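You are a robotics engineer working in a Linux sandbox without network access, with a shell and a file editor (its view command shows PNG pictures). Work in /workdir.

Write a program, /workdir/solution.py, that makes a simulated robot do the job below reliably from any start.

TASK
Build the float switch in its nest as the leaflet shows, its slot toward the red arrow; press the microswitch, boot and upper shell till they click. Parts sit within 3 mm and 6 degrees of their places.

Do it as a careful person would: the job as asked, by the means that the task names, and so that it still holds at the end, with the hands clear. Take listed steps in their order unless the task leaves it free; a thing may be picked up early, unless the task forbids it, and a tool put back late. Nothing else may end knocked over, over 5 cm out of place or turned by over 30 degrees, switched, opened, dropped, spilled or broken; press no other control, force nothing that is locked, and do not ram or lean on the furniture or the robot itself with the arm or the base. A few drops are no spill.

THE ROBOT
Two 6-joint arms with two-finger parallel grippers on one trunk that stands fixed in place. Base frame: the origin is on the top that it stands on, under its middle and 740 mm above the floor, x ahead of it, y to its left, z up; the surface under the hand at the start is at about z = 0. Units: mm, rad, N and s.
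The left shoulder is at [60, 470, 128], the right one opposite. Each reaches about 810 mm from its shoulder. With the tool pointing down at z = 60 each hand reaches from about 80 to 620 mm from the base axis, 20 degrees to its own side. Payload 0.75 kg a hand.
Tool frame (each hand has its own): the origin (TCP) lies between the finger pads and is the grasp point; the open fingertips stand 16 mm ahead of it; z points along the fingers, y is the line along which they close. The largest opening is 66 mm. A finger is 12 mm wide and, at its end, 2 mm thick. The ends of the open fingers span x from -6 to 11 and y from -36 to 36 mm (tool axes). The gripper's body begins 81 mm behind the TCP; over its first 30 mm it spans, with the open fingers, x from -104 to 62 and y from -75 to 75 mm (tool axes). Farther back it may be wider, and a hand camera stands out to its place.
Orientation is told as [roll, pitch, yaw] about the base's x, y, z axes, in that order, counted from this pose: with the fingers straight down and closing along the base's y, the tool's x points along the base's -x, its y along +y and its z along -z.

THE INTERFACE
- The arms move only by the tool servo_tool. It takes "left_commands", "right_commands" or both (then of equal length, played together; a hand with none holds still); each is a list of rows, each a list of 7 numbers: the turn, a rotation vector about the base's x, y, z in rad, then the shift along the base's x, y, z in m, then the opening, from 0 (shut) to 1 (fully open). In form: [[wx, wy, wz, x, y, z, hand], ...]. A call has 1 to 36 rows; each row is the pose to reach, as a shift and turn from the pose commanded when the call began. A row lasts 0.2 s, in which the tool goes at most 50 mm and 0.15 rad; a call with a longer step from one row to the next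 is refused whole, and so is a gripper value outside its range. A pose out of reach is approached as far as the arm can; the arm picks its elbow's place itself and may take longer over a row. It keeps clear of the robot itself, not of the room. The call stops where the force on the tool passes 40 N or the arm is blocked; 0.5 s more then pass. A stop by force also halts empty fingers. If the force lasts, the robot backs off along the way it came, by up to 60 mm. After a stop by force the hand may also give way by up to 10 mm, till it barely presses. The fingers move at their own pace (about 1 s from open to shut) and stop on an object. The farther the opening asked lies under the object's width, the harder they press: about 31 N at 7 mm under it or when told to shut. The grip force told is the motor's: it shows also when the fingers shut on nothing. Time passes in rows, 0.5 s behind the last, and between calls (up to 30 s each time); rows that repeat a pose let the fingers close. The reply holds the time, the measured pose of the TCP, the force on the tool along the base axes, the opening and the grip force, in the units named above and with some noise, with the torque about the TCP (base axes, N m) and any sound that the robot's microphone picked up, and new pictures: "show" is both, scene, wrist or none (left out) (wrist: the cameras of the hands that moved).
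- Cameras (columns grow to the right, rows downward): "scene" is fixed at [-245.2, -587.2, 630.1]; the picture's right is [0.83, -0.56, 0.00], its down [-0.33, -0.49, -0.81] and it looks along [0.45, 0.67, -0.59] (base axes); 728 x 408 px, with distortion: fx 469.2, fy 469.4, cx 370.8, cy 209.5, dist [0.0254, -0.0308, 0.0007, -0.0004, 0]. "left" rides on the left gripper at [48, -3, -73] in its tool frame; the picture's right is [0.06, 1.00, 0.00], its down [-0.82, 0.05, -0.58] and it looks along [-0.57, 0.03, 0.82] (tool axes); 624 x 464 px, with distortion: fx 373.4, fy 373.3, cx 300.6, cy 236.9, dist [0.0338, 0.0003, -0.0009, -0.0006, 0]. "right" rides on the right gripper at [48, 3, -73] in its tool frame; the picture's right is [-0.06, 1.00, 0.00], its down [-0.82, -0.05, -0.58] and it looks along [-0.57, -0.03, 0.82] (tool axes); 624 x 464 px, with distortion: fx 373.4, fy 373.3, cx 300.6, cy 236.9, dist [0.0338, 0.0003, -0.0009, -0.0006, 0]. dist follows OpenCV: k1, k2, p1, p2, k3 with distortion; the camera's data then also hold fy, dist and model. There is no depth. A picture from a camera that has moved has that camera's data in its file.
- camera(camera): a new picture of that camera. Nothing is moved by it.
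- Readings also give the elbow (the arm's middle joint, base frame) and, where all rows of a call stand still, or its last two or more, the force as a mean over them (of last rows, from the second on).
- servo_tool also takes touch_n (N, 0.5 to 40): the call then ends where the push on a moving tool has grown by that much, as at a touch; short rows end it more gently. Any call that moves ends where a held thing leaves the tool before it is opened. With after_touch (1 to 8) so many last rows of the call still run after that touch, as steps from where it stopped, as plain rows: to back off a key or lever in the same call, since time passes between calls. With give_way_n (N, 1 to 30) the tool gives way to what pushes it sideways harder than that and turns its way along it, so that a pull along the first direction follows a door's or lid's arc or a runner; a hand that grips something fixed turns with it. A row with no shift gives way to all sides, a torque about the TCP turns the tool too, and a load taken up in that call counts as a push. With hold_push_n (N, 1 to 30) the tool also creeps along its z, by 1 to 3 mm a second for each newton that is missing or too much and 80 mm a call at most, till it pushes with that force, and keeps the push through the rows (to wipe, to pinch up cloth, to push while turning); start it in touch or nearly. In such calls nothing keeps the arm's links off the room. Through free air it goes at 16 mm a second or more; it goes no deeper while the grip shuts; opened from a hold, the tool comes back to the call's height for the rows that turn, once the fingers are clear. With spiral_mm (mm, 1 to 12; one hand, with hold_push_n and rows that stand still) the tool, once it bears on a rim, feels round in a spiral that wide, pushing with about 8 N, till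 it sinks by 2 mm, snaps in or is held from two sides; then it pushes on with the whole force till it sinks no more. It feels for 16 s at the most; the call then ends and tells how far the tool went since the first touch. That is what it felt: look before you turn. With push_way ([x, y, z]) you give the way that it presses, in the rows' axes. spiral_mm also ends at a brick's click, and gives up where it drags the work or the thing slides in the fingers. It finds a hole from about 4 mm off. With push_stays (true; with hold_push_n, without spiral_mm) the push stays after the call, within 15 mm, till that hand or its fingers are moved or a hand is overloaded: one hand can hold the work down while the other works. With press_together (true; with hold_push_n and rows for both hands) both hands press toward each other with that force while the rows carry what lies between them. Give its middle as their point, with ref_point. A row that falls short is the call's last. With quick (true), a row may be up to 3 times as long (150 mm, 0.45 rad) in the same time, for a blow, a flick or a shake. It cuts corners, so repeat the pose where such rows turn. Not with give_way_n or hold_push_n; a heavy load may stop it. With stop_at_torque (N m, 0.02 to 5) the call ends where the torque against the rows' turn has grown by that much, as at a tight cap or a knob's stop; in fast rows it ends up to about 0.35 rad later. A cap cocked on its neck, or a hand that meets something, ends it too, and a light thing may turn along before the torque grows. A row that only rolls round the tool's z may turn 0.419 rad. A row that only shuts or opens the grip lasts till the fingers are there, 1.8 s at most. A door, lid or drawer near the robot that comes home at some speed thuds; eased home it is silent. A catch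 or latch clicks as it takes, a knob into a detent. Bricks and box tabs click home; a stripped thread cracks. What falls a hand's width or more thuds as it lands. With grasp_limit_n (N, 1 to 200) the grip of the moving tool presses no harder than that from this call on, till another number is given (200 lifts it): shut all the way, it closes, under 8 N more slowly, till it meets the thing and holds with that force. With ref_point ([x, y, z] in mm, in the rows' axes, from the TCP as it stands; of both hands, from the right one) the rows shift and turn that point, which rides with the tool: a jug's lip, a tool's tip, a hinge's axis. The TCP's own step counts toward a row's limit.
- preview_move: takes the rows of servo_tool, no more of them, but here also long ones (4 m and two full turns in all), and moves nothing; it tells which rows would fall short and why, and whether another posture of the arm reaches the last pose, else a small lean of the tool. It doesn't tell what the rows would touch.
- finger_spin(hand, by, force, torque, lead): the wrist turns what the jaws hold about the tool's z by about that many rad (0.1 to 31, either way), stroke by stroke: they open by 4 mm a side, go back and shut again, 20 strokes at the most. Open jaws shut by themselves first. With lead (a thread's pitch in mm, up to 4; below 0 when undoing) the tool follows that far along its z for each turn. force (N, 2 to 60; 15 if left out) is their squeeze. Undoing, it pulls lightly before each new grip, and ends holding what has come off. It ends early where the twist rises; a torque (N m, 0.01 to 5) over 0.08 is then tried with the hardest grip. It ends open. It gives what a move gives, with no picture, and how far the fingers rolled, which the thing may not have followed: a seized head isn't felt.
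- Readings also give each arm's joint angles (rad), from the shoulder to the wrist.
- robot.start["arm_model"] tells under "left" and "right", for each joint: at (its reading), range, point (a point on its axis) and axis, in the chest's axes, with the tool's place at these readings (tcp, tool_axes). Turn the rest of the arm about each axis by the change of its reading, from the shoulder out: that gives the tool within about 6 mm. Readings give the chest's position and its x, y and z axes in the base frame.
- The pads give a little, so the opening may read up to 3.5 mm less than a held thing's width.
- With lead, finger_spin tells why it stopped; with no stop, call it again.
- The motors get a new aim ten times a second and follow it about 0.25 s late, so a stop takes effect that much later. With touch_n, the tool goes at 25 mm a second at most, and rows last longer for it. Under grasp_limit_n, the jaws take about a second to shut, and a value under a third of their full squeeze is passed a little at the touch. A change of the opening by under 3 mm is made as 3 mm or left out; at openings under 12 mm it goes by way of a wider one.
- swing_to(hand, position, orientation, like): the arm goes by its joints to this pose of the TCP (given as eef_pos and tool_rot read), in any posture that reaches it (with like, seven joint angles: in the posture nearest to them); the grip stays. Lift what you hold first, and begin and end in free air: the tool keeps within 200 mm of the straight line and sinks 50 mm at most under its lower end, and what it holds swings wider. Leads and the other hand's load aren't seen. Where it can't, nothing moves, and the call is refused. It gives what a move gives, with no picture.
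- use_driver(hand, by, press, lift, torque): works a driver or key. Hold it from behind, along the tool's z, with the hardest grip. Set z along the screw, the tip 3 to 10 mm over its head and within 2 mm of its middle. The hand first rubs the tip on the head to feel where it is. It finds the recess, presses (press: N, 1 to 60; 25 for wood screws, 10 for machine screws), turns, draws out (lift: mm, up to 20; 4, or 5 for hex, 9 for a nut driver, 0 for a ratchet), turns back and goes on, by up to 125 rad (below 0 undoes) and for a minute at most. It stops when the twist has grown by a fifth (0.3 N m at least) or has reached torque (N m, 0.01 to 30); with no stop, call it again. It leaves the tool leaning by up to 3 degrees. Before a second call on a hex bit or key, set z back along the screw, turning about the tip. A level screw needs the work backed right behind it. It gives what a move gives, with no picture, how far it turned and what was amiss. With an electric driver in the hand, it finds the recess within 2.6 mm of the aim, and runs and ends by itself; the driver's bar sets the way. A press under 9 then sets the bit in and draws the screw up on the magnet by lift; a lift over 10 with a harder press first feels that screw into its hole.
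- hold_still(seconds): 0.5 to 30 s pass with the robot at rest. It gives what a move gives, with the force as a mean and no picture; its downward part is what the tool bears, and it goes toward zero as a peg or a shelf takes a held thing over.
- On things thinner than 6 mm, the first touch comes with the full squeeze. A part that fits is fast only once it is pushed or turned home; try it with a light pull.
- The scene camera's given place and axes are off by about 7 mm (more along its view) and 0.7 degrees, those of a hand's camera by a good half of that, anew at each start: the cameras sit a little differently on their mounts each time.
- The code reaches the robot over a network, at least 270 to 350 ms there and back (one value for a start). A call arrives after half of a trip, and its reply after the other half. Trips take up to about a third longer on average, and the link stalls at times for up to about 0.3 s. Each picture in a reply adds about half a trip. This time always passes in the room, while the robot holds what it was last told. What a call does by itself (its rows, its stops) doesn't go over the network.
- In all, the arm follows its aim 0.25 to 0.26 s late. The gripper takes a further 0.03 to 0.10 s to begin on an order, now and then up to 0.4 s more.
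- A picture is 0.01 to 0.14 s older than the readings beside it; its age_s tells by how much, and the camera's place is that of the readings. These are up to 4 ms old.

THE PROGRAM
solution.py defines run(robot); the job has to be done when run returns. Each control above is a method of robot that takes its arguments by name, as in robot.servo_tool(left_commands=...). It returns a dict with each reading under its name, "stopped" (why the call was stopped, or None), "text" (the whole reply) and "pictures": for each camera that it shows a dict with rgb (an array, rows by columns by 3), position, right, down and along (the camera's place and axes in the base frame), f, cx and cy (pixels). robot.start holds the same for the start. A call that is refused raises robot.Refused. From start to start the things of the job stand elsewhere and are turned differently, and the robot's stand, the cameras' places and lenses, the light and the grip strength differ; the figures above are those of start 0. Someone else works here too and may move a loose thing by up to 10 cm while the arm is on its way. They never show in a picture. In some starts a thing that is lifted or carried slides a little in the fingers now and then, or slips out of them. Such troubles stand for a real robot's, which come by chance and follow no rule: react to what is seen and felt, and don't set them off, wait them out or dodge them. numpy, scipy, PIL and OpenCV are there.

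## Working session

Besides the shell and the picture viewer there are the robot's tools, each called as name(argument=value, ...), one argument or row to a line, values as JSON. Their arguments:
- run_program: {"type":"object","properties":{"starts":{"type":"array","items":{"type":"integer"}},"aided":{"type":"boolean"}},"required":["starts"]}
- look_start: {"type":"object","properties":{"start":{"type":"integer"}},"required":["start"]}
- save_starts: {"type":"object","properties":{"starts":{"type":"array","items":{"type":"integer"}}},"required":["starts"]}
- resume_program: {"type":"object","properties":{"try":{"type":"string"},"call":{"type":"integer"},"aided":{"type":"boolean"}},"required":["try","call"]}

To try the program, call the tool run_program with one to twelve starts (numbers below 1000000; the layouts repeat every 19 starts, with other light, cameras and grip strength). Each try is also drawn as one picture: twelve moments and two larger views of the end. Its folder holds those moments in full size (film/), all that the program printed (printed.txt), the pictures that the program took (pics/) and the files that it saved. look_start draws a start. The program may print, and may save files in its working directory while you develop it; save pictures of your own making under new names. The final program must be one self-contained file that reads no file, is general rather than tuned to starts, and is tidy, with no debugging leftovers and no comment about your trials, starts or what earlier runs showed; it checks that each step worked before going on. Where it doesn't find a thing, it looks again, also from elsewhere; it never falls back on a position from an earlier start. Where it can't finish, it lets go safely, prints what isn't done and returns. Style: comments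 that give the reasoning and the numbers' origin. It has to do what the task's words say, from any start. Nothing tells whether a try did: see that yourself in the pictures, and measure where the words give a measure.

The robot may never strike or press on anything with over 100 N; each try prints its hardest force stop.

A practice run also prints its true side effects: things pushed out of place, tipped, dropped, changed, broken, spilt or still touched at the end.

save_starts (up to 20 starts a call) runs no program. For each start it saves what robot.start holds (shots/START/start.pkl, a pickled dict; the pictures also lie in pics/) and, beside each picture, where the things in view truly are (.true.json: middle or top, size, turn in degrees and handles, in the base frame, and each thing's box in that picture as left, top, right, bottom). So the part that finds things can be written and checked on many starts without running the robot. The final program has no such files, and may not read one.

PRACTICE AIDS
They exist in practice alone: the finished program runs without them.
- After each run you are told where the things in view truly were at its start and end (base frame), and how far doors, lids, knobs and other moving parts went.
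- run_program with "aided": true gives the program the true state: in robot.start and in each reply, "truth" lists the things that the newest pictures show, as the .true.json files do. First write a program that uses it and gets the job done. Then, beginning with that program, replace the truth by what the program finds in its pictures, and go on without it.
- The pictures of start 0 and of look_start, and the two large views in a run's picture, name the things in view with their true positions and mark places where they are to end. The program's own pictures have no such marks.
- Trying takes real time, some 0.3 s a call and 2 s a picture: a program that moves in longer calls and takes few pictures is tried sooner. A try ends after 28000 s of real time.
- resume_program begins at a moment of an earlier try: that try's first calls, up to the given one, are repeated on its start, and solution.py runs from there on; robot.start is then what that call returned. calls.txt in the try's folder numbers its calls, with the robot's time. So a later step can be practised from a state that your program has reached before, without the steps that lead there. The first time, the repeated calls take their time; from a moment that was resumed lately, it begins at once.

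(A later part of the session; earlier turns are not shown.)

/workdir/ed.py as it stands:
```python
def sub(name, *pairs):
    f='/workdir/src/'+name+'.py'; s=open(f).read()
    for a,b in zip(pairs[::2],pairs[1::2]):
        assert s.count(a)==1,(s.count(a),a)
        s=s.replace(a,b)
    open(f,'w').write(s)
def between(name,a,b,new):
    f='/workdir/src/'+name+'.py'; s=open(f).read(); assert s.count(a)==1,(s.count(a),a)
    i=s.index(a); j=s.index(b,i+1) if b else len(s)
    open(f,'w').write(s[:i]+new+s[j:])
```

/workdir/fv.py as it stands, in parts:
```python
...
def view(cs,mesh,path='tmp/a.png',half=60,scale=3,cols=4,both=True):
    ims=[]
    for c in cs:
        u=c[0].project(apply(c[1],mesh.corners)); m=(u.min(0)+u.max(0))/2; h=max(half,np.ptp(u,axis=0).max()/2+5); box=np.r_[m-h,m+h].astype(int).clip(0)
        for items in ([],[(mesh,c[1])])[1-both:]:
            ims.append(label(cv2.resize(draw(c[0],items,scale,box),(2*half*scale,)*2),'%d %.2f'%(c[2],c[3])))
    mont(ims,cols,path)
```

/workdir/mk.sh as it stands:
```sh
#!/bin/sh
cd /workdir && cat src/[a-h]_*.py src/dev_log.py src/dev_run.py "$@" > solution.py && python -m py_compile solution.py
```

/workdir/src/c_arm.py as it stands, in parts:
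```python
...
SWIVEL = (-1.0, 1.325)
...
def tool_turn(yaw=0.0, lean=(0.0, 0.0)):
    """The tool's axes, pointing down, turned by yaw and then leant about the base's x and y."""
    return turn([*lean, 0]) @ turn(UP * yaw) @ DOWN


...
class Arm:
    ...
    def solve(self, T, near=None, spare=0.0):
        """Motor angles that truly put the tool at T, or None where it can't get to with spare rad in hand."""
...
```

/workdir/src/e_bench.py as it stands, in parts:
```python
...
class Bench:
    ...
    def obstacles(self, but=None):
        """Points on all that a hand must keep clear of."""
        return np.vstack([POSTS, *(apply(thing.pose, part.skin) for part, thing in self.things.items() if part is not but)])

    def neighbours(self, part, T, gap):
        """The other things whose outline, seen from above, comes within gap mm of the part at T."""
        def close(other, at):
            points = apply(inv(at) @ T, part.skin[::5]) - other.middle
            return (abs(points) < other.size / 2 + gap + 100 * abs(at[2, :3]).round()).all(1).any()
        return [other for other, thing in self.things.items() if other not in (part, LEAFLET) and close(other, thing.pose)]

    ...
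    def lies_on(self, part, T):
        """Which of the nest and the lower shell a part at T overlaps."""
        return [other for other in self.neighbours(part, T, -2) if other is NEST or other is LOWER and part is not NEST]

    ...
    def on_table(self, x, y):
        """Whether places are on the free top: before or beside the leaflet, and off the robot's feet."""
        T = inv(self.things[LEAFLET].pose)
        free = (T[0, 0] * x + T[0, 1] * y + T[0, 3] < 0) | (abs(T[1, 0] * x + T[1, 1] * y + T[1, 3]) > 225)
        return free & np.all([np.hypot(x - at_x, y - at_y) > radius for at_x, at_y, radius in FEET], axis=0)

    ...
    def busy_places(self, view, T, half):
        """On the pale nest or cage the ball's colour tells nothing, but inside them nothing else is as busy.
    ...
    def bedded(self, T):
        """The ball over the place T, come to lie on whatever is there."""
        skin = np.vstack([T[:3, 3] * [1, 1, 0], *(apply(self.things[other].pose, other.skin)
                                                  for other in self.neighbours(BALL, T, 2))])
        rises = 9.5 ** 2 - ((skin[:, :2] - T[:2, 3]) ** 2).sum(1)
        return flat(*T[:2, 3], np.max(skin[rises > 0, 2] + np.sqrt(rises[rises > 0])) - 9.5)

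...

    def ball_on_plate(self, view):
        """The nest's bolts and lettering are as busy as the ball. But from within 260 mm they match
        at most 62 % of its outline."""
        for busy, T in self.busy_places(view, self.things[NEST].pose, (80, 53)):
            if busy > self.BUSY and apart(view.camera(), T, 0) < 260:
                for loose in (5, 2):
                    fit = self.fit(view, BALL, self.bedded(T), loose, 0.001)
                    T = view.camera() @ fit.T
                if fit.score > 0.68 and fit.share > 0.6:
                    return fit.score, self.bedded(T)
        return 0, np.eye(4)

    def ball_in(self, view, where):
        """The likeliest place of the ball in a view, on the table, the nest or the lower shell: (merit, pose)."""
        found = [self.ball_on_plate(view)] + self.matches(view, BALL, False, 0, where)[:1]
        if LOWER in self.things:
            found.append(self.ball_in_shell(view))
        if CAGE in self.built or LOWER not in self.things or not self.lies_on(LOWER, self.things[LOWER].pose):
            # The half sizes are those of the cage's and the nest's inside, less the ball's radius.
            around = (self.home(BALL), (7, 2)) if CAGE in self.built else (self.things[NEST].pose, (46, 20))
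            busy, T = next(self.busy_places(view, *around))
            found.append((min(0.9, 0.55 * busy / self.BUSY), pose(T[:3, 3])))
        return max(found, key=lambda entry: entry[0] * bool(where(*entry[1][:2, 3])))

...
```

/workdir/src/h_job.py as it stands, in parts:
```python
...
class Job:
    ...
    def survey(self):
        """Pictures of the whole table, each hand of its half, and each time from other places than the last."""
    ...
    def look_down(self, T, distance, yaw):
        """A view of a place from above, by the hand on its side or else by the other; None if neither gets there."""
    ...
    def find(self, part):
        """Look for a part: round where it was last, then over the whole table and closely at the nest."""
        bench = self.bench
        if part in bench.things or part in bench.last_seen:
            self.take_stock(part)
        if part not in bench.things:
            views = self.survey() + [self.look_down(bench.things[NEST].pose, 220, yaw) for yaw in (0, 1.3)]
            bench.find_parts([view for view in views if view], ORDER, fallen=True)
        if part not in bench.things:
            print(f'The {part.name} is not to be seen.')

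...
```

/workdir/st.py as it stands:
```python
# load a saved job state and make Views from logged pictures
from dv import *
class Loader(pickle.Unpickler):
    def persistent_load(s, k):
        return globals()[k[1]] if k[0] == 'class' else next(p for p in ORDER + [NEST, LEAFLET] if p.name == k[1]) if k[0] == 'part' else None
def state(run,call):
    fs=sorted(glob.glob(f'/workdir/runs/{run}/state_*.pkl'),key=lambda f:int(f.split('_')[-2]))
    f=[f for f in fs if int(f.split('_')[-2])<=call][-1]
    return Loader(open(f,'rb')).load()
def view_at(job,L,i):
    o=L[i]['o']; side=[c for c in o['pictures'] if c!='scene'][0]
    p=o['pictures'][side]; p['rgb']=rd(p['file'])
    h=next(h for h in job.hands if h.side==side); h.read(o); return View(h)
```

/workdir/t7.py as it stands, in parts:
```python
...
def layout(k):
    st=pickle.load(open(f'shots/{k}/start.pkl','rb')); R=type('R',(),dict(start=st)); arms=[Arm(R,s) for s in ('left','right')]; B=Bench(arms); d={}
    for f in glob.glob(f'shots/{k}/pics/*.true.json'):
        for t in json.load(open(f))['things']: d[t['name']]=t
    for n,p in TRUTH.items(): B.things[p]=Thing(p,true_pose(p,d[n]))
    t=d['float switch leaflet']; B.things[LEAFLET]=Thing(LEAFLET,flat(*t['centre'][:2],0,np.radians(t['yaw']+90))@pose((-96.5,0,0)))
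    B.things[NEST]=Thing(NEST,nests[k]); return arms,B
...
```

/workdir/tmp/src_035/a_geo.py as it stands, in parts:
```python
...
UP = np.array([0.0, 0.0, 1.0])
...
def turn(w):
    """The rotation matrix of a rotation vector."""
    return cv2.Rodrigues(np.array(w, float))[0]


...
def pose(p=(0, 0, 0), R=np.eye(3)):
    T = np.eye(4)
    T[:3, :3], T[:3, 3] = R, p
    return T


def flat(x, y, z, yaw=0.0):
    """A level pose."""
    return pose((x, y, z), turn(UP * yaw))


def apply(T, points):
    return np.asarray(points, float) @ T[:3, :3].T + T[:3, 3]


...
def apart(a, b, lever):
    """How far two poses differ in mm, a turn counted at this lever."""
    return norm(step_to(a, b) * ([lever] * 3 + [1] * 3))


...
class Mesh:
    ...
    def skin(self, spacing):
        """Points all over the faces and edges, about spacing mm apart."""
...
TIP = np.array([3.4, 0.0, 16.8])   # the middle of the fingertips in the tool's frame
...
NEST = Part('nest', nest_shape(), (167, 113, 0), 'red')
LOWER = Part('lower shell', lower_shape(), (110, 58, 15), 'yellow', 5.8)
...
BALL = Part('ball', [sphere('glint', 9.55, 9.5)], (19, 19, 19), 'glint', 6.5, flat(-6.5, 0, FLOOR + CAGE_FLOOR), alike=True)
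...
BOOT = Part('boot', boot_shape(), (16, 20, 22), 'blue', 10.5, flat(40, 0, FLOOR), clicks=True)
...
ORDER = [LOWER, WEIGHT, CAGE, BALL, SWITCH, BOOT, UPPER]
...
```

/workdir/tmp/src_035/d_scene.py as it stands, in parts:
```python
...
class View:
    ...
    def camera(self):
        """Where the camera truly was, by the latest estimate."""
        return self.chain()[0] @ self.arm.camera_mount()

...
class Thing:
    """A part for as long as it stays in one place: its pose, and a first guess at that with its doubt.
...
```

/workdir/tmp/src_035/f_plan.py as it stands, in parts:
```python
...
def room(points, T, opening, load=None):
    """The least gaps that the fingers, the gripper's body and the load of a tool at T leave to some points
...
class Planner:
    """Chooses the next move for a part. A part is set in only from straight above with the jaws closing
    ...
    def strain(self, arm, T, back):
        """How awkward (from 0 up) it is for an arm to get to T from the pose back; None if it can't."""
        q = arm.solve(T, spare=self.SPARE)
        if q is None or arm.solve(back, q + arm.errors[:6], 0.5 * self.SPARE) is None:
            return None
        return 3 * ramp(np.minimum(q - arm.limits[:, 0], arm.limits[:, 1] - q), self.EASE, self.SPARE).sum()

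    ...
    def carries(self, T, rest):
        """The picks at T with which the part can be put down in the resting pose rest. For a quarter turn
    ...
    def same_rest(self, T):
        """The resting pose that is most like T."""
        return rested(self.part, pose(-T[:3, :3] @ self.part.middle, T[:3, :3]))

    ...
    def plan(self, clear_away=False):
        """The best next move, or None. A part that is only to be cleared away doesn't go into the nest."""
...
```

```bash
cd /workdir && python - <<'E'
from ed import *
between('e_bench', "    def ball_on_plate(self, view):", "    def ball_in(self, view, where):", '''    def ball_on_plate(self, view):
        """The nest's corner bolts and its lettering, along one side, are as busy as the ball. But from within 260 mm
        they match at most 60 % of its outline, and the rest of the nest 54 %."""
        found, nest = [(0, np.eye(4))], self.things[NEST].pose
        for busy, T in self.busy_places(view, nest, (80, 53)):
            if busy > 0.75 * self.BUSY and apart(view.camera(), T, 0) < 260:
                for loose in (5, 2):
                    fit = self.fit(view, BALL, self.bedded(T), loose, 0.001)
                    T = view.camera() @ fit.T
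                x, y, _ = (inv(nest) @ T)[:3, 3]
                if fit.share > 0.6 and fit.score > (0.64 if y < -33 or y > 35 and abs(x) > 50 else 0.55):
                    found.append((fit.score + 0.1, self.bedded(T)))
        return max(found, key=lambda entry: entry[0])

''')
sub('h_job', """            views = self.survey() + [self.look_down(bench.things[NEST].pose, 220, yaw) for yaw in (0, 1.3)]
""", """            ends = [bench.things[NEST].pose @ flat(x, 0, 0) for x in (-45, 45)]
            views = self.survey() + [self.look_down(end, 200, yaw) for yaw in (0, 1.3) for end in ends]
""", "then over the whole table and closely at the nest.", "then over the whole table and closely at both ends of the nest.")
E
sed -n '/def ball_on_plate/,/def locate/p' src/e_bench.py
sed -i "s/at = \[(-74.5.*/at = [(73, 20, 0.3), (-73, 25, 0.3), (10, 47.5, 0.3), (-73, -25, 0.3), (30, -47.5, 0.3), (73, -22, .3), (-40, 47.5, .3), (-74.5, 0, 3.2)][k % 8]/" src/x_ball.py; echo 0 > tmp/xk; ./mk.sh src/x_ball.py; timeout 570 python ballneg.py 035 | cut -c1-150 | grep -v "  pos"
```

```text
    def ball_on_plate(self, view):
        """The nest's corner bolts and its lettering, along one side, are as busy as the ball. But from within 260 mm
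        they match at most 60 % of its outline, and the rest of the nest 54 %."""
        found, nest = [(0, np.eye(4))], self.things[NEST].pose
        for busy, T in self.busy_places(view, nest, (80, 53)):
            if busy > 0.75 * self.BUSY and apart(view.camera(), T, 0) < 260:
                for loose in (5, 2):
                    fit = self.fit(view, BALL, self.bedded(T), loose, 0.001)
                    T = view.camera() @ fit.T
                x, y, _ = (inv(nest) @ T)[:3, 3]
                if fit.share > 0.6 and fit.score > (0.64 if y < -33 or y > 35 and abs(x) > 50 else 0.55):
                    found.append((fit.score + 0.1, self.bedded(T)))
        return max(found, key=lambda entry: entry[0])

    def ball_in(self, view, where):
        """The likeliest place of the ball in a view, on the table, the nest or the lower shell: (merit, pose)."""
        found = [self.ball_on_plate(view)] + self.matches(view, BALL, False, 0, where)[:1]
        if LOWER in self.things:
            found.append(self.ball_in_shell(view))
        if CAGE in self.built or LOWER not in self.things or not self.lies_on(LOWER, self.things[LOWER].pose):
            # The half sizes are those of the cage's and the nest's inside, less the ball's radius.
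            around = (self.home(BALL), (7, 2)) if CAGE in self.built else (self.things[NEST].pose, (46, 20))
            busy, T = next(self.busy_places(view, *around))
            found.append((min(0.9, 0.55 * busy / self.BUSY), pose(T[:3, 3])))
        return max(found, key=lambda entry: entry[0] * bool(where(*entry[1][:2, 3])))

    def locate(self, view, part, loose):
plate 14 0 36.502657413482666
lower shell 31 0 36.50352764129639
upper shell 0 0 36.50469946861267
```

run_program(
  starts=[15,16,2,7,30,12,9,18],
  aided=true,
)

```text
start 15: the program ran to its end; ended at 751 s after 231 calls; force stops 0; side effects: none; picture: runs/037_start15/film.png
truly, at the start (base frame, mm): lower float shell middle [182.0, 200.0, 8.0], turned 89.0 degrees; ballast weight middle [324.0, 132.0, 12.0], turned -50.0 degrees; ball cage middle [169.0, 82.0, 11.0], turned -36.0 degrees; steel ball middle [291.0, 56.0, 18.0], turned 118.0 degrees; microswitch middle [408.0, 92.0, 6.0], turned 127.0 degrees; cable boot middle [212.0, -176.0, 11.0], turned -89.0 degrees; upper float shell middle [323.0, -158.0, 16.0], turned -114.0 degrees; float switch leaflet middle [572.0, 74.0, 133.0], turned -89.0 degrees
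truly, at the end (base frame, mm): lower float shell middle [290.0, 20.0, 16.0], turned -90.0 degrees; ballast weight middle [290.0, 59.0, 24.0], turned -90.0 degrees; ball cage middle [290.0, 26.0, 23.0], turned -90.0 degrees; steel ball middle [290.0, 26.0, 25.0], turned -152.0 degrees; microswitch middle [290.0, -2.0, 22.0], turned -90.0 degrees; cable boot middle [290.0, -30.0, 23.0], turned -90.0 degrees; upper float shell middle [290.0, 20.0, 33.0], turned -90.0 degrees
The float switch is built.
 231 END cpu 110 clock 751.1 pics 143

start 16: the program ran to its end; ended at 704 s after 231 calls; force stops 0; side effects: none; picture: runs/037_start16/film.png
truly, at the start (base frame, mm): lower float shell middle [250.0, 221.0, 8.0], turned -29.0 degrees; ballast weight middle [276.0, 306.0, 12.0], turned -81.0 degrees; ball cage middle [197.0, 18.0, 11.0], turned 86.0 degrees; steel ball middle [292.0, 197.0, 22.0], turned 171.0 degrees; microswitch middle [311.0, -116.0, 6.0], turned -88.0 degrees; cable boot middle [297.0, -308.0, 11.0], turned -102.0 degrees; upper float shell middle [202.0, -93.0, 16.0], turned 150.0 degrees; float switch leaflet middle [453.0, 147.0, 133.0], turned -91.0 degrees
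truly, at the end (base frame, mm): lower float shell middle [290.0, 21.0, 16.0], turned -90.0 degrees; ballast weight middle [291.0, 59.0, 24.0], turned 90.0 degrees; ball cage middle [290.0, 28.0, 23.0], turned 90.0 degrees; steel ball middle [289.0, 28.0, 25.0], turned 82.0 degrees; microswitch middle [290.0, -2.0, 22.0], turned -90.0 degrees; cable boot middle [290.0, -29.0, 23.0], turned -90.0 degrees; upper float shell middle [290.0, 21.0, 33.0], turned -90.0 degrees; float switch leaflet middle [453.0, 147.0, 133.0], turned -91.0 degrees
The float switch is built.
 231 END cpu 109 clock 703.5 pics 143

start 2: the program ran to its end; ended at 793 s after 249 calls; force stops 0; side effects: none; picture: runs/037_start2/film.png
truly, at the start (base frame, mm): lower float shell middle [163.0, 131.0, 8.0], turned 163.0 degrees; ballast weight middle [331.0, 133.0, 12.0], turned 69.0 degrees; ball cage middle [384.0, -2.0, 11.0], turned 170.0 degrees; steel ball middle [387.0, 108.0, 10.0], turned 152.0 degrees; microswitch middle [203.0, -174.0, 6.0], turned -58.0 degrees; cable boot middle [334.0, -78.0, 11.0], turned 28.0 degrees; upper float shell middle [151.0, -15.0, 16.0], turned 141.0 degrees; float switch leaflet middle [597.0, 36.0, 133.0], turned -97.0 degrees
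truly, at the end (base frame, mm): lower float shell middle [290.0, 19.0, 16.0], turned -90.0 degrees; ballast weight middle [290.0, 58.0, 24.0], turned -90.0 degrees; ball cage middle [290.0, 26.0, 23.0], turned 90.0 degrees; steel ball middle [291.0, 26.0, 25.0], turned -117.0 degrees; microswitch middle [290.0, -3.0, 22.0], turned -90.0 degrees; cable boot middle [290.0, -31.0, 23.0], turned -91.0 degrees; upper float shell middle [290.0, 19.0, 33.0], turned -90.0 degrees
Trying again: the lower shell lies elsewhere than was thought.
Trying again: the ball is not to be seen where it was.
The float switch is built.
 249 END cpu 103 clock 792.6 pics 153

start 7: the program ran to its end; ended at 710 s after 228 calls; force stops 0; side effects: none; picture: runs/037_start7/film.png
truly, at the start (base frame, mm): lower float shell middle [290.0, 196.0, 8.0], turned -32.0 degrees; ballast weight middle [133.0, 75.0, 12.0], turned 165.0 degrees; ball cage middle [398.0, -122.0, 11.0], turned 40.0 degrees; steel ball middle [172.0, 18.0, 10.0], turned 2.0 degrees; microswitch middle [309.0, -178.0, 6.0], turned 96.0 degrees; cable boot middle [341.0, -285.0, 11.0], turned -140.0 degrees; upper float shell middle [120.0, -162.0, 16.0], turned 43.0 degrees; float switch leaflet middle [572.0, -145.0, 133.0], turned -85.0 degrees
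truly, at the end (base frame, mm): lower float shell middle [290.0, -80.0, 16.0], turned -90.0 degrees; ballast weight middle [291.0, -41.0, 24.0], turned 90.0 degrees; ball cage middle [290.0, -73.0, 23.0], turned 90.0 degrees; steel ball middle [291.0, -74.0, 25.0], turned 94.0 degrees; cable boot middle [290.0, -130.0, 23.0], turned -90.0 degrees; upper float shell middle [290.0, -80.0, 33.0], turned -90.0 degrees; float switch leaflet middle [572.0, -145.0, 133.0], turned -85.0 degrees
The float switch is built.
 228 END cpu 100 clock 710.0 pics 142

start 30: the program ran to its end; ended at 765 s after 247 calls; force stops 0; side effects: none; picture: runs/037_start30/film.png
truly, at the start (base frame, mm): lower float shell middle [340.0, -69.0, 8.0], turned 88.0 degrees; ballast weight middle [198.0, 7.0, 12.0], turned 65.0 degrees; ball cage middle [271.0, 161.0, 11.0], turned -5.0 degrees; steel ball middle [255.0, -90.0, 18.0], turned -41.0 degrees; microswitch middle [145.0, -157.0, 6.0], turned 176.0 degrees; cable boot middle [230.0, -302.0, 11.0], turned -107.0 degrees; upper float shell middle [10.0, -135.0, 16.0], turned -96.0 degrees; float switch leaflet middle [534.0, -91.0, 133.0], turned -100.0 degrees
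truly, at the end (base frame, mm): lower float shell middle [240.0, -130.0, 16.0], turned -90.0 degrees; ballast weight middle [240.0, -91.0, 24.0], turned 90.0 degrees; ball cage middle [240.0, -123.0, 23.0], turned 90.0 degrees; microswitch middle [240.0, -152.0, 22.0], turned -90.0 degrees; cable boot middle [240.0, -180.0, 23.0], turned -90.0 degrees; upper float shell middle [240.0, -130.0, 33.0], turned -90.0 degrees; float switch leaflet middle [534.0, -91.0, 133.0], turned -100.0 degrees
Trying again: the lower shell lies elsewhere than was thought.
The float switch is built.
 247 END cpu 81 clock 764.5 pics 151

start 12: the program ran to its end; ended at 830 s after 270 calls; force stops 0; side effects: none; picture: runs/037_start12/film.png
truly, at the start (base frame, mm): lower float shell middle [282.0, 369.0, 8.0], turned -102.0 degrees; ballast weight middle [367.0, 237.0, 12.0], turned 157.0 degrees; ball cage middle [384.0, -17.0, 11.0], turned -72.0 degrees; steel ball middle [400.0, 305.0, 10.0], turned 92.0 degrees; microswitch middle [214.0, 31.0, 6.0], turned -135.0 degrees; cable boot middle [189.0, -27.0, 11.0], turned -143.0 degrees; upper float shell middle [195.0, -125.0, 16.0], turned -69.0 degrees; float switch leaflet middle [585.0, 138.0, 133.0], turned -96.0 degrees
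truly, at the end (base frame, mm): lower float shell middle [290.0, 71.0, 16.0], turned -90.0 degrees; ballast weight middle [291.0, 109.0, 24.0], turned 90.0 degrees; ball cage middle [291.0, 77.0, 23.0], turned -90.0 degrees; steel ball middle [290.0, 77.0, 25.0], turned -31.0 degrees; microswitch middle [291.0, 48.0, 22.0], turned -90.0 degrees; cable boot middle [291.0, 21.0, 23.0], turned -90.0 degrees; upper float shell middle [290.0, 71.0, 33.0], turned -90.0 degrees; float switch leaflet middle [585.0, 138.0, 133.0], turned -96.0 degrees
Trying again: the left arm stopped short: stopped in row 22 (left hand): the held thing left the tool; the commanded pose is now the measured one.
Trying again: the boot is not to be seen where it was.
The float switch is built.
 270 END cpu 119 clock 830.2 pics 165

start 9: the program ran to its end; ended at 717 s after 219 calls; force stops 0; side effects: none; picture: runs/037_start9/film.png
truly, at the start (base frame, mm): lower float shell middle [145.0, 45.0, 8.0], turned -118.0 degrees; ballast weight middle [376.0, 31.0, 12.0], turned -86.0 degrees; ball cage middle [214.0, 262.0, 11.0], turned 88.0 degrees; steel ball middle [300.0, 192.0, 10.0], turned -111.0 degrees; microswitch middle [346.0, 191.0, 6.0], turned 77.0 degrees; cable boot middle [99.0, -68.0, 11.0], turned 42.0 degrees; upper float shell middle [184.0, -235.0, 16.0], turned 151.0 degrees; float switch leaflet middle [587.0, -62.0, 133.0], turned -96.0 degrees
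truly, at the end (base frame, mm): lower float shell middle [290.0, 19.0, 16.0], turned -90.0 degrees; ballast weight middle [289.0, 58.0, 24.0], turned -90.0 degrees; ball cage middle [290.0, 26.0, 23.0], turned -90.0 degrees; steel ball middle [290.0, 24.0, 25.0], turned 158.0 degrees; microswitch middle [290.0, -3.0, 22.0], turned -90.0 degrees; cable boot middle [20.0, -127.0, 11.0], turned 37.0 degrees; upper float shell middle [184.0, -235.0, 16.0], turned 151.0 degrees
The ball is not to be seen.
Trying again: the boot is not to be seen where it was.
Trying again: no hand can take the boot.
Trying again: no hand can take the boot.
Trying again: no hand can take the boot.
Trying again: no hand can take the boot.
Trying again: no hand can take the boot.
Trying again: no hand can take the boot.
Trying again: no hand can take the boot.
Trying again: no hand can take the boot.
Trying again: no hand can take the boot.
Not done, as the boot would not go in. Still to go in: boot, upper shell.
 219 END cpu 100 clock 717.2 pics 150

start 18: the program ran to its end; ended at 881 s after 268 calls; force stops 0; side effects: none; picture: runs/037_start18/film.png
truly, at the start (base frame, mm): lower float shell middle [219.0, 170.0, 8.0], turned -172.0 degrees; ballast weight middle [404.0, 231.0, 12.0], turned -7.0 degrees; ball cage middle [197.0, 0.0, 11.0], turned 178.0 degrees; steel ball middle [240.0, 102.0, 10.0], turned -131.0 degrees; microswitch middle [407.0, 23.0, 6.0], turned -178.0 degrees; cable boot middle [254.0, -131.0, 11.0], turned 170.0 degrees; upper float shell middle [168.0, -97.0, 16.0], turned -69.0 degrees; float switch leaflet middle [565.0, 43.0, 133.0], turned -90.0 degrees
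truly, at the end (base frame, mm): lower float shell middle [290.0, -30.0, 16.0], turned -90.0 degrees; ballast weight middle [290.0, 8.0, 24.0], turned -90.0 degrees; ball cage middle [290.0, -24.0, 23.0], turned 90.0 degrees; steel ball middle [291.0, -24.0, 25.0], turned -45.0 degrees; microswitch middle [290.0, -53.0, 22.0], turned -90.0 degrees; cable boot middle [290.0, -80.0, 23.0], turned -90.0 degrees; upper float shell middle [290.0, -30.0, 33.0], turned -90.0 degrees
Trying again: the left arm stopped short: stopped in row 17 (left hand): the held thing left the tool; the commanded pose is now the measured one.
Trying again: the left arm stopped short: stopped in row 10 (left hand): the held thing left the tool; the commanded pose is now the measured one.
Trying again: the upper shell lies elsewhere than was thought.
The float switch is built.
 268 END cpu 105 clock 880.7 pics 154
```

```bash
cd /workdir && python ev.py 037 | tail -30; tail -40 runs/037_start9/trace.txt | cut -c1-200; cat t7.py | head -50
```

```text
116 t379 [in cage] moved ball [242. -11.  38.] -> [243. -11.  18.] tilt 4
207 t681 [pick boot] moved boot [ 99. -68.  11.] -> [  20. -127.   11.] tilt 0
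== 037_start12
98 t320 [in cage] STOP stopped in row 22 (left hand): the held thing left the tool; the comma
124 t392 [in cage] moved ball [400. 305.  10.] -> [400. 306.  39.] tilt 0
125 t400 [in cage] moved ball [400. 306.  39.] -> [290. 144.  42.] tilt 1
130 t410 [in cage] moved ball [290. 144.  42.] -> [290. 144.  21.] tilt 4
208 t655 [pick boot] moved boot [189. -27.  11.] -> [109.  -9.  11.] tilt 0
== 037_start15
107 t360 [in cage] moved ball [389.  32.  10.] -> [389.  32.  37.] tilt 2
108 t367 [in cage] moved ball [389.  32.  37.] -> [265.  92.  39.] tilt 3
114 t380 [in cage] moved ball [265.  92.  39.] -> [266.  92.  18.] tilt 3
== 037_start16
112 t356 [in cage] moved ball [206. 149.  10.] -> [206. 149.  39.] tilt 5
113 t364 [in cage] moved ball [206. 149.  39.] -> [268. -50.  33.] tilt 5
118 t375 [in cage] moved ball [268. -50.  33.] -> [270. -58.  18.] tilt 4
== 037_start18
46 t188 [in lower shell] STOP stopped in row 17 (left hand): the held thing left the tool; the comma
74 t278 [pick weight] STOP stopped in row 10 (left hand): the held thing left the tool; the comma
74 t278 [pick weight] moved weight [404. 231.  12.] -> [398. 227.  12.] tilt 0
114 t390 [in cage] moved ball [240. 102.  10.] -> [240. 102.  39.] tilt 0
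115 t397 [in cage] moved ball [240. 102.  39.] -> [314.  43.  39.] tilt 0
120 t408 [in cage] moved ball [314.  43.  39.] -> [315.  43.  18.] tilt 0
232 t773 [pick upper shell] moved upper shell [168. -97.  16.] -> [122. -29.  16.] tilt 0
== 037_start30
40 t165 [pick ball] moved lower shell [340. -69.   8.] -> [ 375. -123.    8.] tilt 0
117 t374 [in cage] moved ball [273.   4.  10.] -> [273.   4.  39.] tilt 7
118 t382 [in cage] moved ball [273.   4.  39.] -> [ 259. -203.   39.] tilt 6
123 t392 [in cage] moved ball [ 259. -203.   39.] -> [ 262. -203.   18.] tilt 6
227 t712 [find upper shell] moved upper shell [  10. -135.   16.] -> [ 149. -284.   16.] tilt 0
 203    relaxed [-0.1  0.1 -0.1  0.3 -0.7 -0.1] [-0.5 -0.3  4.8] snap
 205     sight nest 0.94 0.21 [-0.   0.1 -0.1 -0.1  0.3 -0.3]
 205     sight lower shell 0.63 0.41 [-0.2 -0.1  0.   0.2 -0.3 -0.3]
 205 MOVE boot right [ 180. -120.    0.] tilt 35 cost 13.3 at [ 96.  -76.2   0. ]
 207     locate boot 0.0 1.0 [ 0.   0.   0.  -1.4  1.2 -0.1]
 207     instead None
 207 TROUBLE the boot is not to be seen where it was
 208     locate boot 0.0 1.0 [ 0.   0.   0.  -0.2 -3.3  0.1]
 208     instead None
 209     locate boot 0.0 1.0 [ 0.   0.   0.  -0.9 -4.1 -0.2]
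 209     instead ((0.29), (0.92), array([ -0. ,  -0. ,  -1.7, -79. , -59.4,  -0. ]))
 209     in place cage 0.78 [ 0.1 -0.   0.4 -0.2  0.4  0.1]
 209     ball in cage 0.074 0.72 3.8 3.0
 209 TROUBLE no hand can take the boot
 210     locate boot 0.84 1.0 [-0.2  0.5  0.4 -0.3 -0.2 -0.5]
 210 TROUBLE no hand can take the boot
 211     locate boot 0.85 1.0 [-0.   0.4  0.  -0.5 -0.1 -0.3]
 211 TROUBLE no hand can take the boot
 212     locate boot 0.84 1.0 [-0.1  0.3 -0.  -0.   0.1 -0.3]
 212 TROUBLE no hand can take the boot
 213     locate boot 0.85 1.0 [-0.1  0.2  0.1 -0.5  0.  -0.2]
 213 TROUBLE no hand can take the boot
 214     locate boot 0.85 1.0 [-0.1  0.5  0.1 -0.1 -0.  -0.2]
 214 TROUBLE no hand can take the boot
 215     locate boot 0.84 1.0 [-0.2  0.5  0.  -0.1 -0.4 -0.4]
 215 TROUBLE no hand can take the boot
 216     locate boot 0.84 1.0 [-0.2  0.4  0.2 -0.2  0.2 -0.4]
 216 TROUBLE no hand can take the boot
 217     locate boot 0.85 1.0 [ 0.   0.3  0.   0.1  0.2 -0.3]
 217 TROUBLE no hand can take the boot
 218     locate boot 0.84 1.0 [-0.   0.4  0.1 -0.2  0.1 -0.3]
 218 Traceback (most recent call last):
  File "solution.py", line 2028, in run
    job.build()
    ~~~~~~~~~^^
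  File "solution.py", line 1998, in build
    raise GiveUp(f"the {part.name} {'would not go in' if part in self.bench.things else 'was not found'}")
<run_path>.GiveUp: the boot would not go in

 219 END cpu 100 clock 717.2 pics 150
# planner on all true layouts; nest pose from tmp/nests.pkl
from dv import *
import json
nests=pickle.load(open('tmp/nests.pkl','rb'))
def true_pose(p,t):
    if p is SWITCH: return flat(*t['centre'][:2],0,np.radians(t['yaw']))@resting_poses(p,False)[0]
    if p is BALL: return flat(*t['centre'][:2],{10:0,18:8,14:4.1,22:12.5}[int(t['centre'][2])])
    T=flat(*t['centre'][:2],0,np.radians(t['yaw']))
    return T@pose((-10,0,0)) if p is BOOT else T
def layout(k):
    st=pickle.load(open(f'shots/{k}/start.pkl','rb')); R=type('R',(),dict(start=st)); arms=[Arm(R,s) for s in ('left','right')]; B=Bench(arms); d={}
    for f in glob.glob(f'shots/{k}/pics/*.true.json'):
        for t in json.load(open(f))['things']: d[t['name']]=t
    for n,p in TRUTH.items(): B.things[p]=Thing(p,true_pose(p,d[n]))
    t=d['float switch leaflet']; B.things[LEAFLET]=Thing(LEAFLET,flat(*t['centre'][:2],0,np.radians(t['yaw']+90))@pose((-96.5,0,0)))
    B.things[NEST]=Thing(NEST,nests[k]); return arms,B
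if __name__=='__main__':
  for k in map(int,sys.argv[1:] or range(19)):
    arms,B=layout(k); N=B.things[NEST].pose
    out=[]; t0=time.time()
    for p in [BALL]*bool(B.lies_on(BALL,B.things[BALL].pose))+ORDER:
        away=not out and p is BALL; s=p.name[:4]+':'
        for n in range(4):
            T=B.things[p].pose; m=Planner(B,arms,p).plan(away)
            if not m: s+=' NONE'; break
            tilt=lambda X:np.degrees(np.arccos(min(1,-X[2,2])))
            s+=' %s%d/%d/%.1f'%(m.arm.side[0],tilt(T@m.grip),m.opening-m.width,m.cost)
            B.things[p]=Thing(p,N@m.goal if m.into_nest else m.goal)
            if m.into_nest or away: break
            s+='>(%d,%d|%d)'%(*m.goal[:2,3],tilt(m.goal@m.grip))
        out.append(s)
    print(k,N[:2,3].round(),'%ds'%(time.time()-t0),' | '.join(out),flush=True)
```

View /workdir/runs/037_start9/film.png

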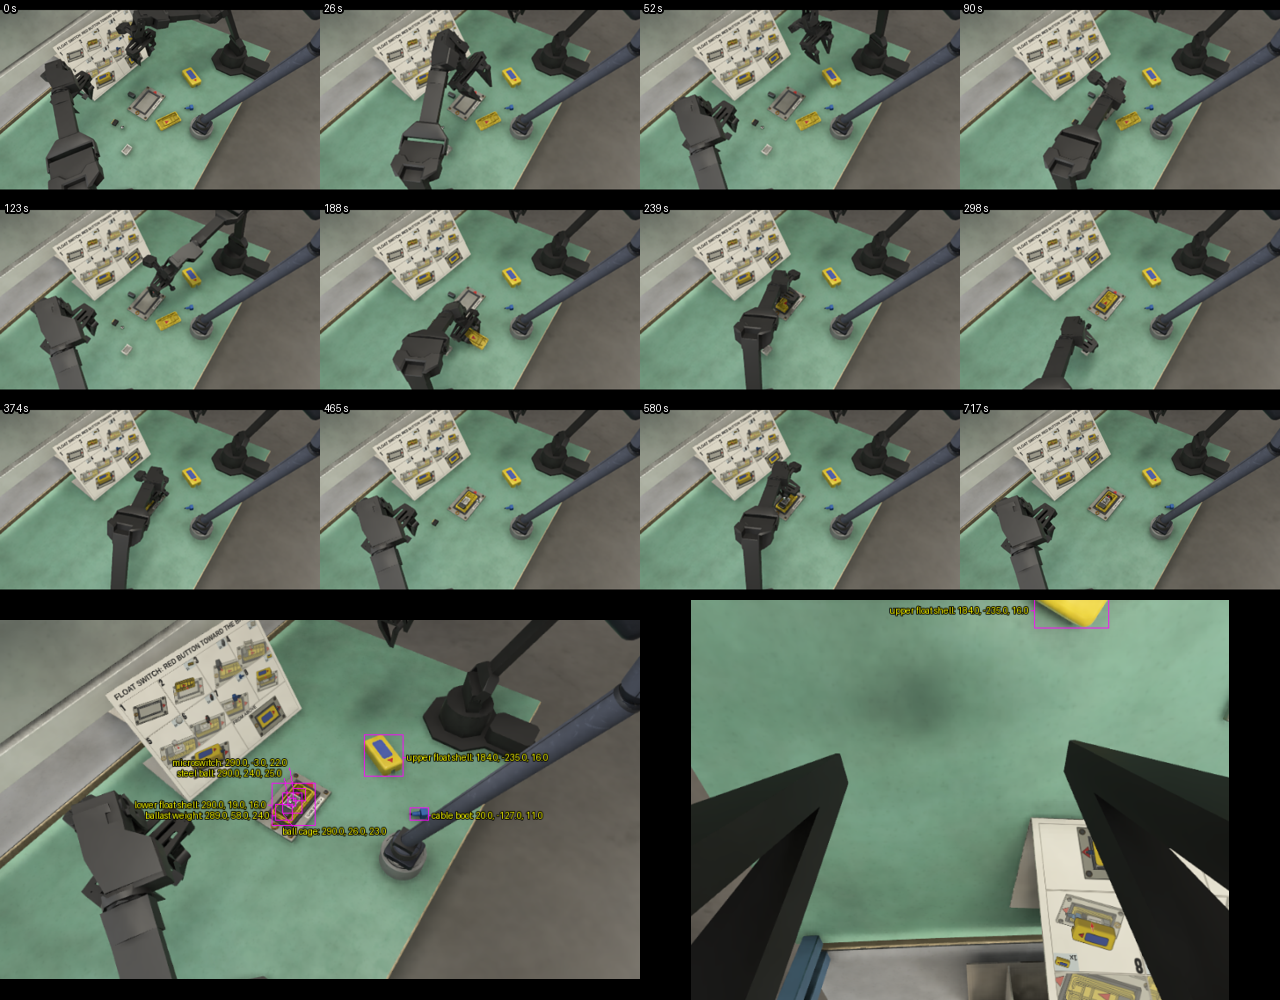

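```bash
cd /workdir && cat ev.py; for r in 011 012 014 021 022 035 036 037; do python ev.py $r 2>/dev/null | grep -E "moved" | grep -v -E "\[(in|put|find)" | grep -v "moved ball.*3[0-9]\.\]" ; done | cut -c1-130
```

```text
# perturbation events from an aided run: jumps of loose things, slides in the hand
from dv import *
for d in sorted(glob.glob(f'/workdir/runs/{sys.argv[1]}_*'),key=lambda d:int(d.split('start')[1])):
    L=load(d.split('/')[-1],False); last={}; rel={}; tag={}; out=[]
    for e in L:
        o=e['o']
        if not o: continue
        if o.get('stopped'): out.append(f"{e['i']} t{o['clock']:.0f} [{e['tag']}] STOP {o['stopped'][:70]}")
        if o.get('heard') and o['heard']!='snap': out.append(f"{e['i']} [{e['tag']}] heard {o['heard']}")
        if not o['pictures']: continue
        for p,a in truth(o).items():
            c=np.array(a['centre']); side=next((s for s in ('left','right') if o[s+'_grip_force']>5 and norm(c-o[s+'_eef_pos'])<45 and p.name in e['tag']),None)
            if side:
                r,pi,y=o[side+'_tool_rot']; T=pose(o[side+'_eef_pos'],turn([0,0,y])@turn([0,pi,0])@turn([r,0,0])@DOWN); q=apply(inv(T),c)
                if p in rel and abs(q-rel[p])[2]>3.5 and e['tag']==tag.get(p): out.append(f"{e['i']} t{o['clock']:.0f} [{e['tag']}] slide {p.name} {q-rel[p]} tilt {a['tilt']} open {o[side+'_opening']}")
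                rel[p]=q; tag[p]=e['tag']; last.pop(p,None)
            else:
                if p in last and norm(c-last[p])>(4 if p is not BALL else 8): out.append(f"{e['i']} t{o['clock']:.0f} [{e['tag']}] moved {p.name} {last[p]} -> {c} tilt {a['tilt']}")
                last[p]=c; rel.pop(p,None)
    print('==',d.split('/')[-1]); print('\n'.join(out))
59 t222 [pick weight] moved weight [331. 133.  12.] -> [413. 157.  12.] tilt 0
37 t161 [pick lower shell] moved lower shell [123. 303.   8.] -> [ 61. 259.   8.] tilt 0
155 t539 [pick boot] moved boot [159. -56.  11.] -> [ 145. -108.   11.] tilt 0
112 t390 [pick microswitch] moved microswitch [101. -39.   6.] -> [145.  31.   6.] tilt 90
140 t610 [pick cage] moved ball [240.  76.  25.] -> [240.  75.  55.] tilt 17
167 t677 [pick cage] moved ball [364.  85.  13.] -> [364.  85.  43.] tilt 24
97 t344 [pick cage] moved cage [ 398. -122.   11.] -> [ 428. -182.   11.] tilt 0
40 t168 [pick lower shell] moved lower shell [ 42. 141.   8.] -> [ 29. 219.   8.] tilt 0
40 t170 [pick lower shell] moved lower shell [207. 284.   8.] -> [129. 300.   8.] tilt 0
172 t552 [pick upper shell] moved upper shell [ 195. -125.   16.] -> [ 143. -113.   16.] tilt 0
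83 t305 [pick cage] moved cage [87. 54. 11.] -> [162.  66.  11.] tilt 0
39 t166 [pick lower shell] moved lower shell [264. 173.   8.] -> [197. 181.   8.] tilt 0
68 t256 [pick weight] moved weight [324. 132.  12.] -> [387. 159.  12.] tilt 0
39 t168 [pick lower shell] moved lower shell [348. 206.   8.] -> [406. 274.   8.] tilt 0
39 t163 [pick lower shell] moved lower shell [213. 216.   8.] -> [287. 169.   8.] tilt 0
136 t444 [pick microswitch] moved microswitch [241.   4.   6.] -> [274.  43.   6.] tilt 90
95 t339 [pick cage] moved cage [214. -64.  11.] -> [123. -55.  11.] tilt 0
110 t370 [pick microswitch] moved microswitch [ 338. -135.    6.] -> [ 285. -191.    6.] tilt 90
116 t408 [pick cage] moved cage [327. -28.  11.] -> [349.  50.  11.] tilt 0
68 t254 [pick weight] moved weight [376.  31.  12.] -> [383. -67.  12.] tilt 0
77 t280 [pick cage] moved cage [197.   0.  11.] -> [157.  63.  11.] tilt 0
60 t228 [pick weight] moved weight [378. -30.  12.] -> [418.  16.  12.] tilt 0
54 t204 [pick weight] moved weight [144.  75.  12.] -> [94. 53. 12.] tilt 0
77 t277 [pick weight] moved weight [276. 306.  12.] -> [327. 386.  12.] tilt 0
222 t715 [pick upper shell] moved upper shell [ 215. -124.   16.] -> [ 122. -128.   16.] tilt 0
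68 t244 [pick weight] moved weight [198.   7.  12.] -> [220.  73.  12.] tilt 0
40 t172 [pick lower shell] moved lower shell [163. 131.   8.] -> [188. 212.   8.] tilt 0
207 t681 [pick boot] moved boot [ 99. -68.  11.] -> [  20. -127.   11.] tilt 0
208 t655 [pick boot] moved boot [189. -27.  11.] -> [109.  -9.  11.] tilt 0
74 t278 [pick weight] moved weight [404. 231.  12.] -> [398. 227.  12.] tilt 0
232 t773 [pick upper shell] moved upper shell [168. -97.  16.] -> [122. -29.  16.] tilt 0
40 t165 [pick ball] moved lower shell [340. -69.   8.] -> [ 375. -123.    8.] tilt 0
```

```bash
cd /workdir && python - <<'E'
from st import *
job=state('037_start9',210); B=job.bench
P=Planner(B,job.hands,BOOT); T=B.things[BOOT].pose; print(T.round(2))
for h in job.hands: print(h.side,h.errors[:6].round(3),h.limits.round(2).T)
print(len(P.carries(T,P.same_rest(T))))
mid=apply(T,BOOT.middle)
arm=job.hands[1]
for lean in (25,32,39,46,52,58,64):
  for dy in (-30,-15,0,15,30):
    R = turn(UP * (arm.sign * (np.pi / 2 - SWIVEL[1])+np.radians(dy))) @ tool_turn(0, (0, np.radians(lean)))
    tool = pose(mid * [1, 1, 2] - R @ TIP, R)
    q=arm.solve(tool,spare=-0.1); q2=arm.solve(tool@pose(-UP*50),spare=-0.1)
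    print(lean,dy,None if q is None else (q*100).round(),None if q2 is None else (q2*100).round(),P.strain(arm,tool,tool@pose(-UP*50)),np.array(room(P.points,tool,0)))
E
```

```text
[[   0.8   -0.6    0.    16.6]
 [   0.6    0.8    0.  -134.5]
 [  -0.     0.     1.    -0. ]
 [   0.     0.     0.     1. ]]
left [-0.  0. -0.  0. -0.  0.] [[-1.  -1.7  0.3 -1.5  0.3 -3. ]
 [ 1.3  1.1  3.   1.5  2.1  3. ]]
right [ 0.  0. -0. -0. -0.  0.] [[-1.  -1.7  0.3 -1.5  0.3 -3. ]
 [ 1.3  1.1  3.   1.5  2.1  3. ]]
0
25 -30 None [140. -16. 234.  57.  79. 183.] None [19.9 26.1 99. ]
25 -15 [142.   5. 228.  67.  76. 148.] [135.  -7. 224.  58.  92. 154.] None [19.9 18.4 99. ]
25 0 [140.  12. 219.  63.  89. 126.] [134.   2. 214.  56. 106. 131.] None [19.9  9.3 99. ]
25 15 [141.  18. 210.  56. 102. 108.] [135.  10. 202.  51. 118. 111.] None [19.9  9.7 99. ]
25 30 None [138.  18. 191.  45. 129.  93.] None [19.9  8.9 99. ]
32 -30 [140.  -1. 242.  96.  60. 142.] [131. -17. 241.  79.  76. 155.] None [19.3 12.5 99. ]
32 -15 [135.   7. 232.  88.  78. 124.] [126.  -6. 229.  76.  93. 132.] None [19.3 14.  99. ]
32 0 [133.  15. 221.  78.  94. 108.] [125.   5. 216.  69. 109. 114.] None [19.3 12.5 99. ]
32 15 [134.  22. 209.  68. 108.  95.] [127.  15. 202.  62. 123.  99.] None [19.3 10.2 99. ]
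32 30 [137.  30. 197.  58. 121.  81.] [131.  25. 188.  54. 137.  84.] None [19.3  8.9 99. ]
39 -30 [133.   1. 248. 124.  64. 109.] [121. -15. 248. 103.  78. 126.] None [18.9 -0.3 99. ]
39 -15 [127.  10. 236. 106.  83. 101.] [116.  -2. 234.  92.  97. 110.] 1.7046025747553664 [18.9  1.8 99. ]
39 0 [126.  19. 222.  91. 100.  92.] [117.  10. 217.  81. 114.  98.] 1.2497084254391537 [18.9 -0.3 99. ]
39 15 [128.  28. 208.  77. 115.  83.] [120.  21. 200.  70. 130.  87.] 2.0434853440308896 [18.9  0.1 99. ]
39 30 [132.  36. 194.  66. 130.  73.] [125.  32. 184.  61. 144.  77.] None [18.9  8.9 99. ]
46 -30 [126.   6. 252. 147.  72.  81.] [111. -11. 254. 123.  85.  98.] None [ 18.4 -12.9  99. ]
46 -15 [121.  15. 238. 121.  90.  81.] [108.   3. 237. 105. 104.  90.] 1.0327966090085416 [ 18.4 -10.9  99. ]
46 0 [120.  24. 223. 101. 107.  78.] [109.  16. 218.  90. 121.  84.] 0.0 [ 18.4 -12.8  99. ]
46 15 [123.  33. 207.  86. 123.  73.] [114.  29. 199.  78. 137.  78.] 0.0 [ 18.4 -12.2  99. ]
46 30 [128.  42. 191.  72. 138.  67.] [121.  40. 180.  67. 152.  70.] 1.8896928406488438 [18.4  8.9 99. ]
52 -30 None [103.  -4. 258. 137.  93.  76.] None [ 18.1 -23.7  99. ]
52 -15 [115.  20. 240. 131.  98.  66.] [101.  10. 239. 115. 110.  75.] 1.9811143682699939 [ 18.1 -22.7  99. ]
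52 0 [116.  30. 223. 109. 114.  68.] [104.  23. 218.  97. 127.  73.] 0.0 [ 18.1 -23.7  99. ]
52 15 [119.  39. 205.  91. 130.  66.] [110.  35. 197.  83. 143.  70.] 0.0 [ 18.1 -17.7  99. ]
52 30 [125.  48. 188.  77. 146.  62.] [117.  47. 177.  72. 159.  66.] 0.5702437196434196 [18.1 -2.4 99. ]
58 -30 None [ 96.   4. 261. 147. 102.  57.] None [ 17.8 -34.8  99. ]
58 -15 [111.  27. 241. 139. 107.  54.] [ 95.  18. 240. 122. 118.  62.] 2.7097024444356266 [ 17.8 -34.9  99. ]
58 0 [112.  36. 222. 115. 122.  58.] [ 99.  30. 217. 103. 133.  64.] 0.4677677709034749 [ 17.8 -34.9  99. ]
58 15 [116.  45. 204.  97. 137.  60.] [106.  43. 195.  88. 150.  64.] 0.0 [ 14.9 -20.1  99. ]
58 30 [122.  54. 186.  81. 153.  58.] [114.  54. 173.  76. 166.  62.] 0.0 [ 17.8 -17.3  99. ]
64 -30 None [ 90.  15. 262. 154. 113.  40.] None [ 17.5 -46.8  99. ]
64 -15 [107.  34. 241. 145. 117.  43.] [ 90.  27. 240. 127. 126.  49.] None [ 17.5 -46.7  99. ]
64 0 [109.  43. 221. 120. 130.  50.] [ 96.  38. 216. 108. 140.  55.] 0.9393938774551049 [ 17.4 -46.3  99. ]
64 15 [113.  51. 202. 101. 145.  54.] [103.  50. 193.  93. 156.  58.] 0.0 [ 13.5 -31.7  99. ]
64 30 [120.  60. 183.  86. 161.  54.] [112.  62. 169.  80. 173.  59.] 0.0 [ 17.5 -31.7  99. ]
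```

```bash
cd /workdir && cat dv.py && cat > mc.py <<'E'
# Monte Carlo: the due part is moved by 50..100 mm; can the planner still build it in?
from t7 import *
def chain(B,arms,p,away=False):
    N=B.things[NEST].pose; s=[]
    for n in range(5):
        m=Planner(B,arms,p).plan(away)
        if not m: return s+['NONE']
        kind=getattr(m,'kind',None) or ('drag' if not m.width else 'in' if m.into_nest else 'put')
        s.append('%s%.0f'%(kind,m.cost))
        if m.into_nest or away: return s
        B.things[p]=Thing(p,m.goal)
    return s+['LOOP']
def cases(k,count):
    rng=np.random.default_rng(k); arms,B=layout(k); N=B.things[NEST].pose
    if B.lies_on(BALL,B.things[BALL].pose):
        B.things[BALL]=Thing(BALL,Planner(B,arms,BALL).plan(True).goal)
    for p in ORDER:
        T0=B.things[p].pose; n=0
        for _ in range(count*3):
            a,d=rng.uniform(0,2*np.pi),rng.uniform(50,100); T=pose((d*np.cos(a),d*np.sin(a),0))@T0
            sk=apply(T,p.skin[::3]); mid=apply(T,p.middle)
            ob=B.obstacles(p); ob=ob[ob[:,2]<40]
            if norm(mid[:2])<100 or mid[0]<0 or not B.on_table(*mid[:2]) or B.neighbours(p,T,0) or cKDTree(ob[:,:2]).query(sk[:,:2])[0].min()<8: continue
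            n+=1
            if n>count: break
            B.things[p]=Thing(p,T); yield arms,B,p,T
            B.things[p]=Thing(p,T0)
        B.things[p]=Thing(p,(N if p is LOWER else B.things[LOWER].pose)@p.place); B.built.append(p)
if __name__=='__main__':
    rows=[]
    for k in range(int(sys.argv[1]),19,2):
        t0=time.time()
        for n,(arms,B,p,T) in enumerate(cases(k,8)):
            t1=time.time(); s=chain(B,arms,p); rows.append((k,n,p.name,apply(T,p.middle)[:2].round(),round(np.degrees(np.arctan2(T[1,1],T[0,1]))),s,round(time.time()-t1,1)))
        print(k,round(time.time()-t0),flush=True)
    pickle.dump(rows,open(f'tmp/mc{sys.argv[1]}.pkl','wb'))
E
./mk.sh; (python mc.py 0 & python mc.py 1; wait) 2>&1 | tail -30
```

```text
import sys,glob,os,pickle,time
from mont import mont,plot
def source(*names): return ''.join(open(f'/workdir/src/{n}.py').read() for n in names)
CORE=sorted(os.path.basename(f)[:-3] for f in glob.glob('/workdir/src/[a-h]_*.py'))
exec(compile(source(*CORE,'dev_log'),'core','exec'))
def files(d,L):
    fs={c:sorted(glob.glob(f'{d}/pics/*_{c}.png'),key=lambda f:int(os.path.basename(f).split('_')[0])) for c in ('left','right','scene')}
    for i,e in enumerate(L):
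        e['i']=i
        for c,p in (e['o']['pictures'].items() if e['o'] else ()): p['file']=fs[c].pop(0)
def rd(f): return np.ascontiguousarray(cv2.imread(f)[:,:,::-1])
def load(run,pics=True):
    d=glob.glob(f'/workdir/runs/{run}')[0]; L=pickle.load(open(d+'/log.pkl','rb')); files(d,L)
    for e in L:
        for c,p in (e['o']['pictures'].items() if e['o'] and pics else ()): p['rgb']=rd(p['file'])
    return L
def draw(pic,items,scale=3,box=None,pad=12):
    pts=[pic.project(apply(T,m.edges_seen(T)[0])) for m,T in items]
    if box is None:
        a=np.vstack(pts); box=np.r_[np.maximum(a.min(0)-pad,0),np.minimum(a.max(0)+pad,pic.size)].astype(int)
    box=np.array(box); im=cv2.resize(pic.rgb[box[1]:box[3],box[0]:box[2]],None,fx=scale,fy=scale,interpolation=cv2.INTER_CUBIC)
    for k,p in enumerate(pts):
        for u in (p-box[:2]+.5)*scale-.5: cv2.circle(im,tuple(int(v) for v in np.round(u*16)),int(5+3*scale),[(255,0,255),(0,90,255),(255,0,0)][k%3],-1,cv2.LINE_AA,4)
    return im
def label(im,t):
    im=np.ascontiguousarray(im).copy(); cv2.putText(im,str(t),(3,14),0,.5,(0,0,0),3); cv2.putText(im,str(t),(3,14),0,.5,(255,255,255),1); return im
def sheet(run,idx,cols=4,scale=.6,box=(0,0,624,330),path='tmp/a.png'):
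    L=load(run,False); ims=[]
    for i in idx:
        for c,p in (L[i]['o']['pictures'].items() if L[i]['o'] else ()): ims.append(label(cv2.resize(rd(p['file'])[box[1]:box[3],box[0]:box[2]],None,fx=scale,fy=scale,interpolation=cv2.INTER_AREA if scale<1 else cv2.INTER_CUBIC),f"{i}{c[0]} {L[i]['tag']}"))
    mont(ims,cols,path)
class Start:
    def __init__(s,L): s.start=L[0]['o']
Still running in the background as job /tmp/bash_jobs.1000/a9378156bfcb (pid 11983).
```

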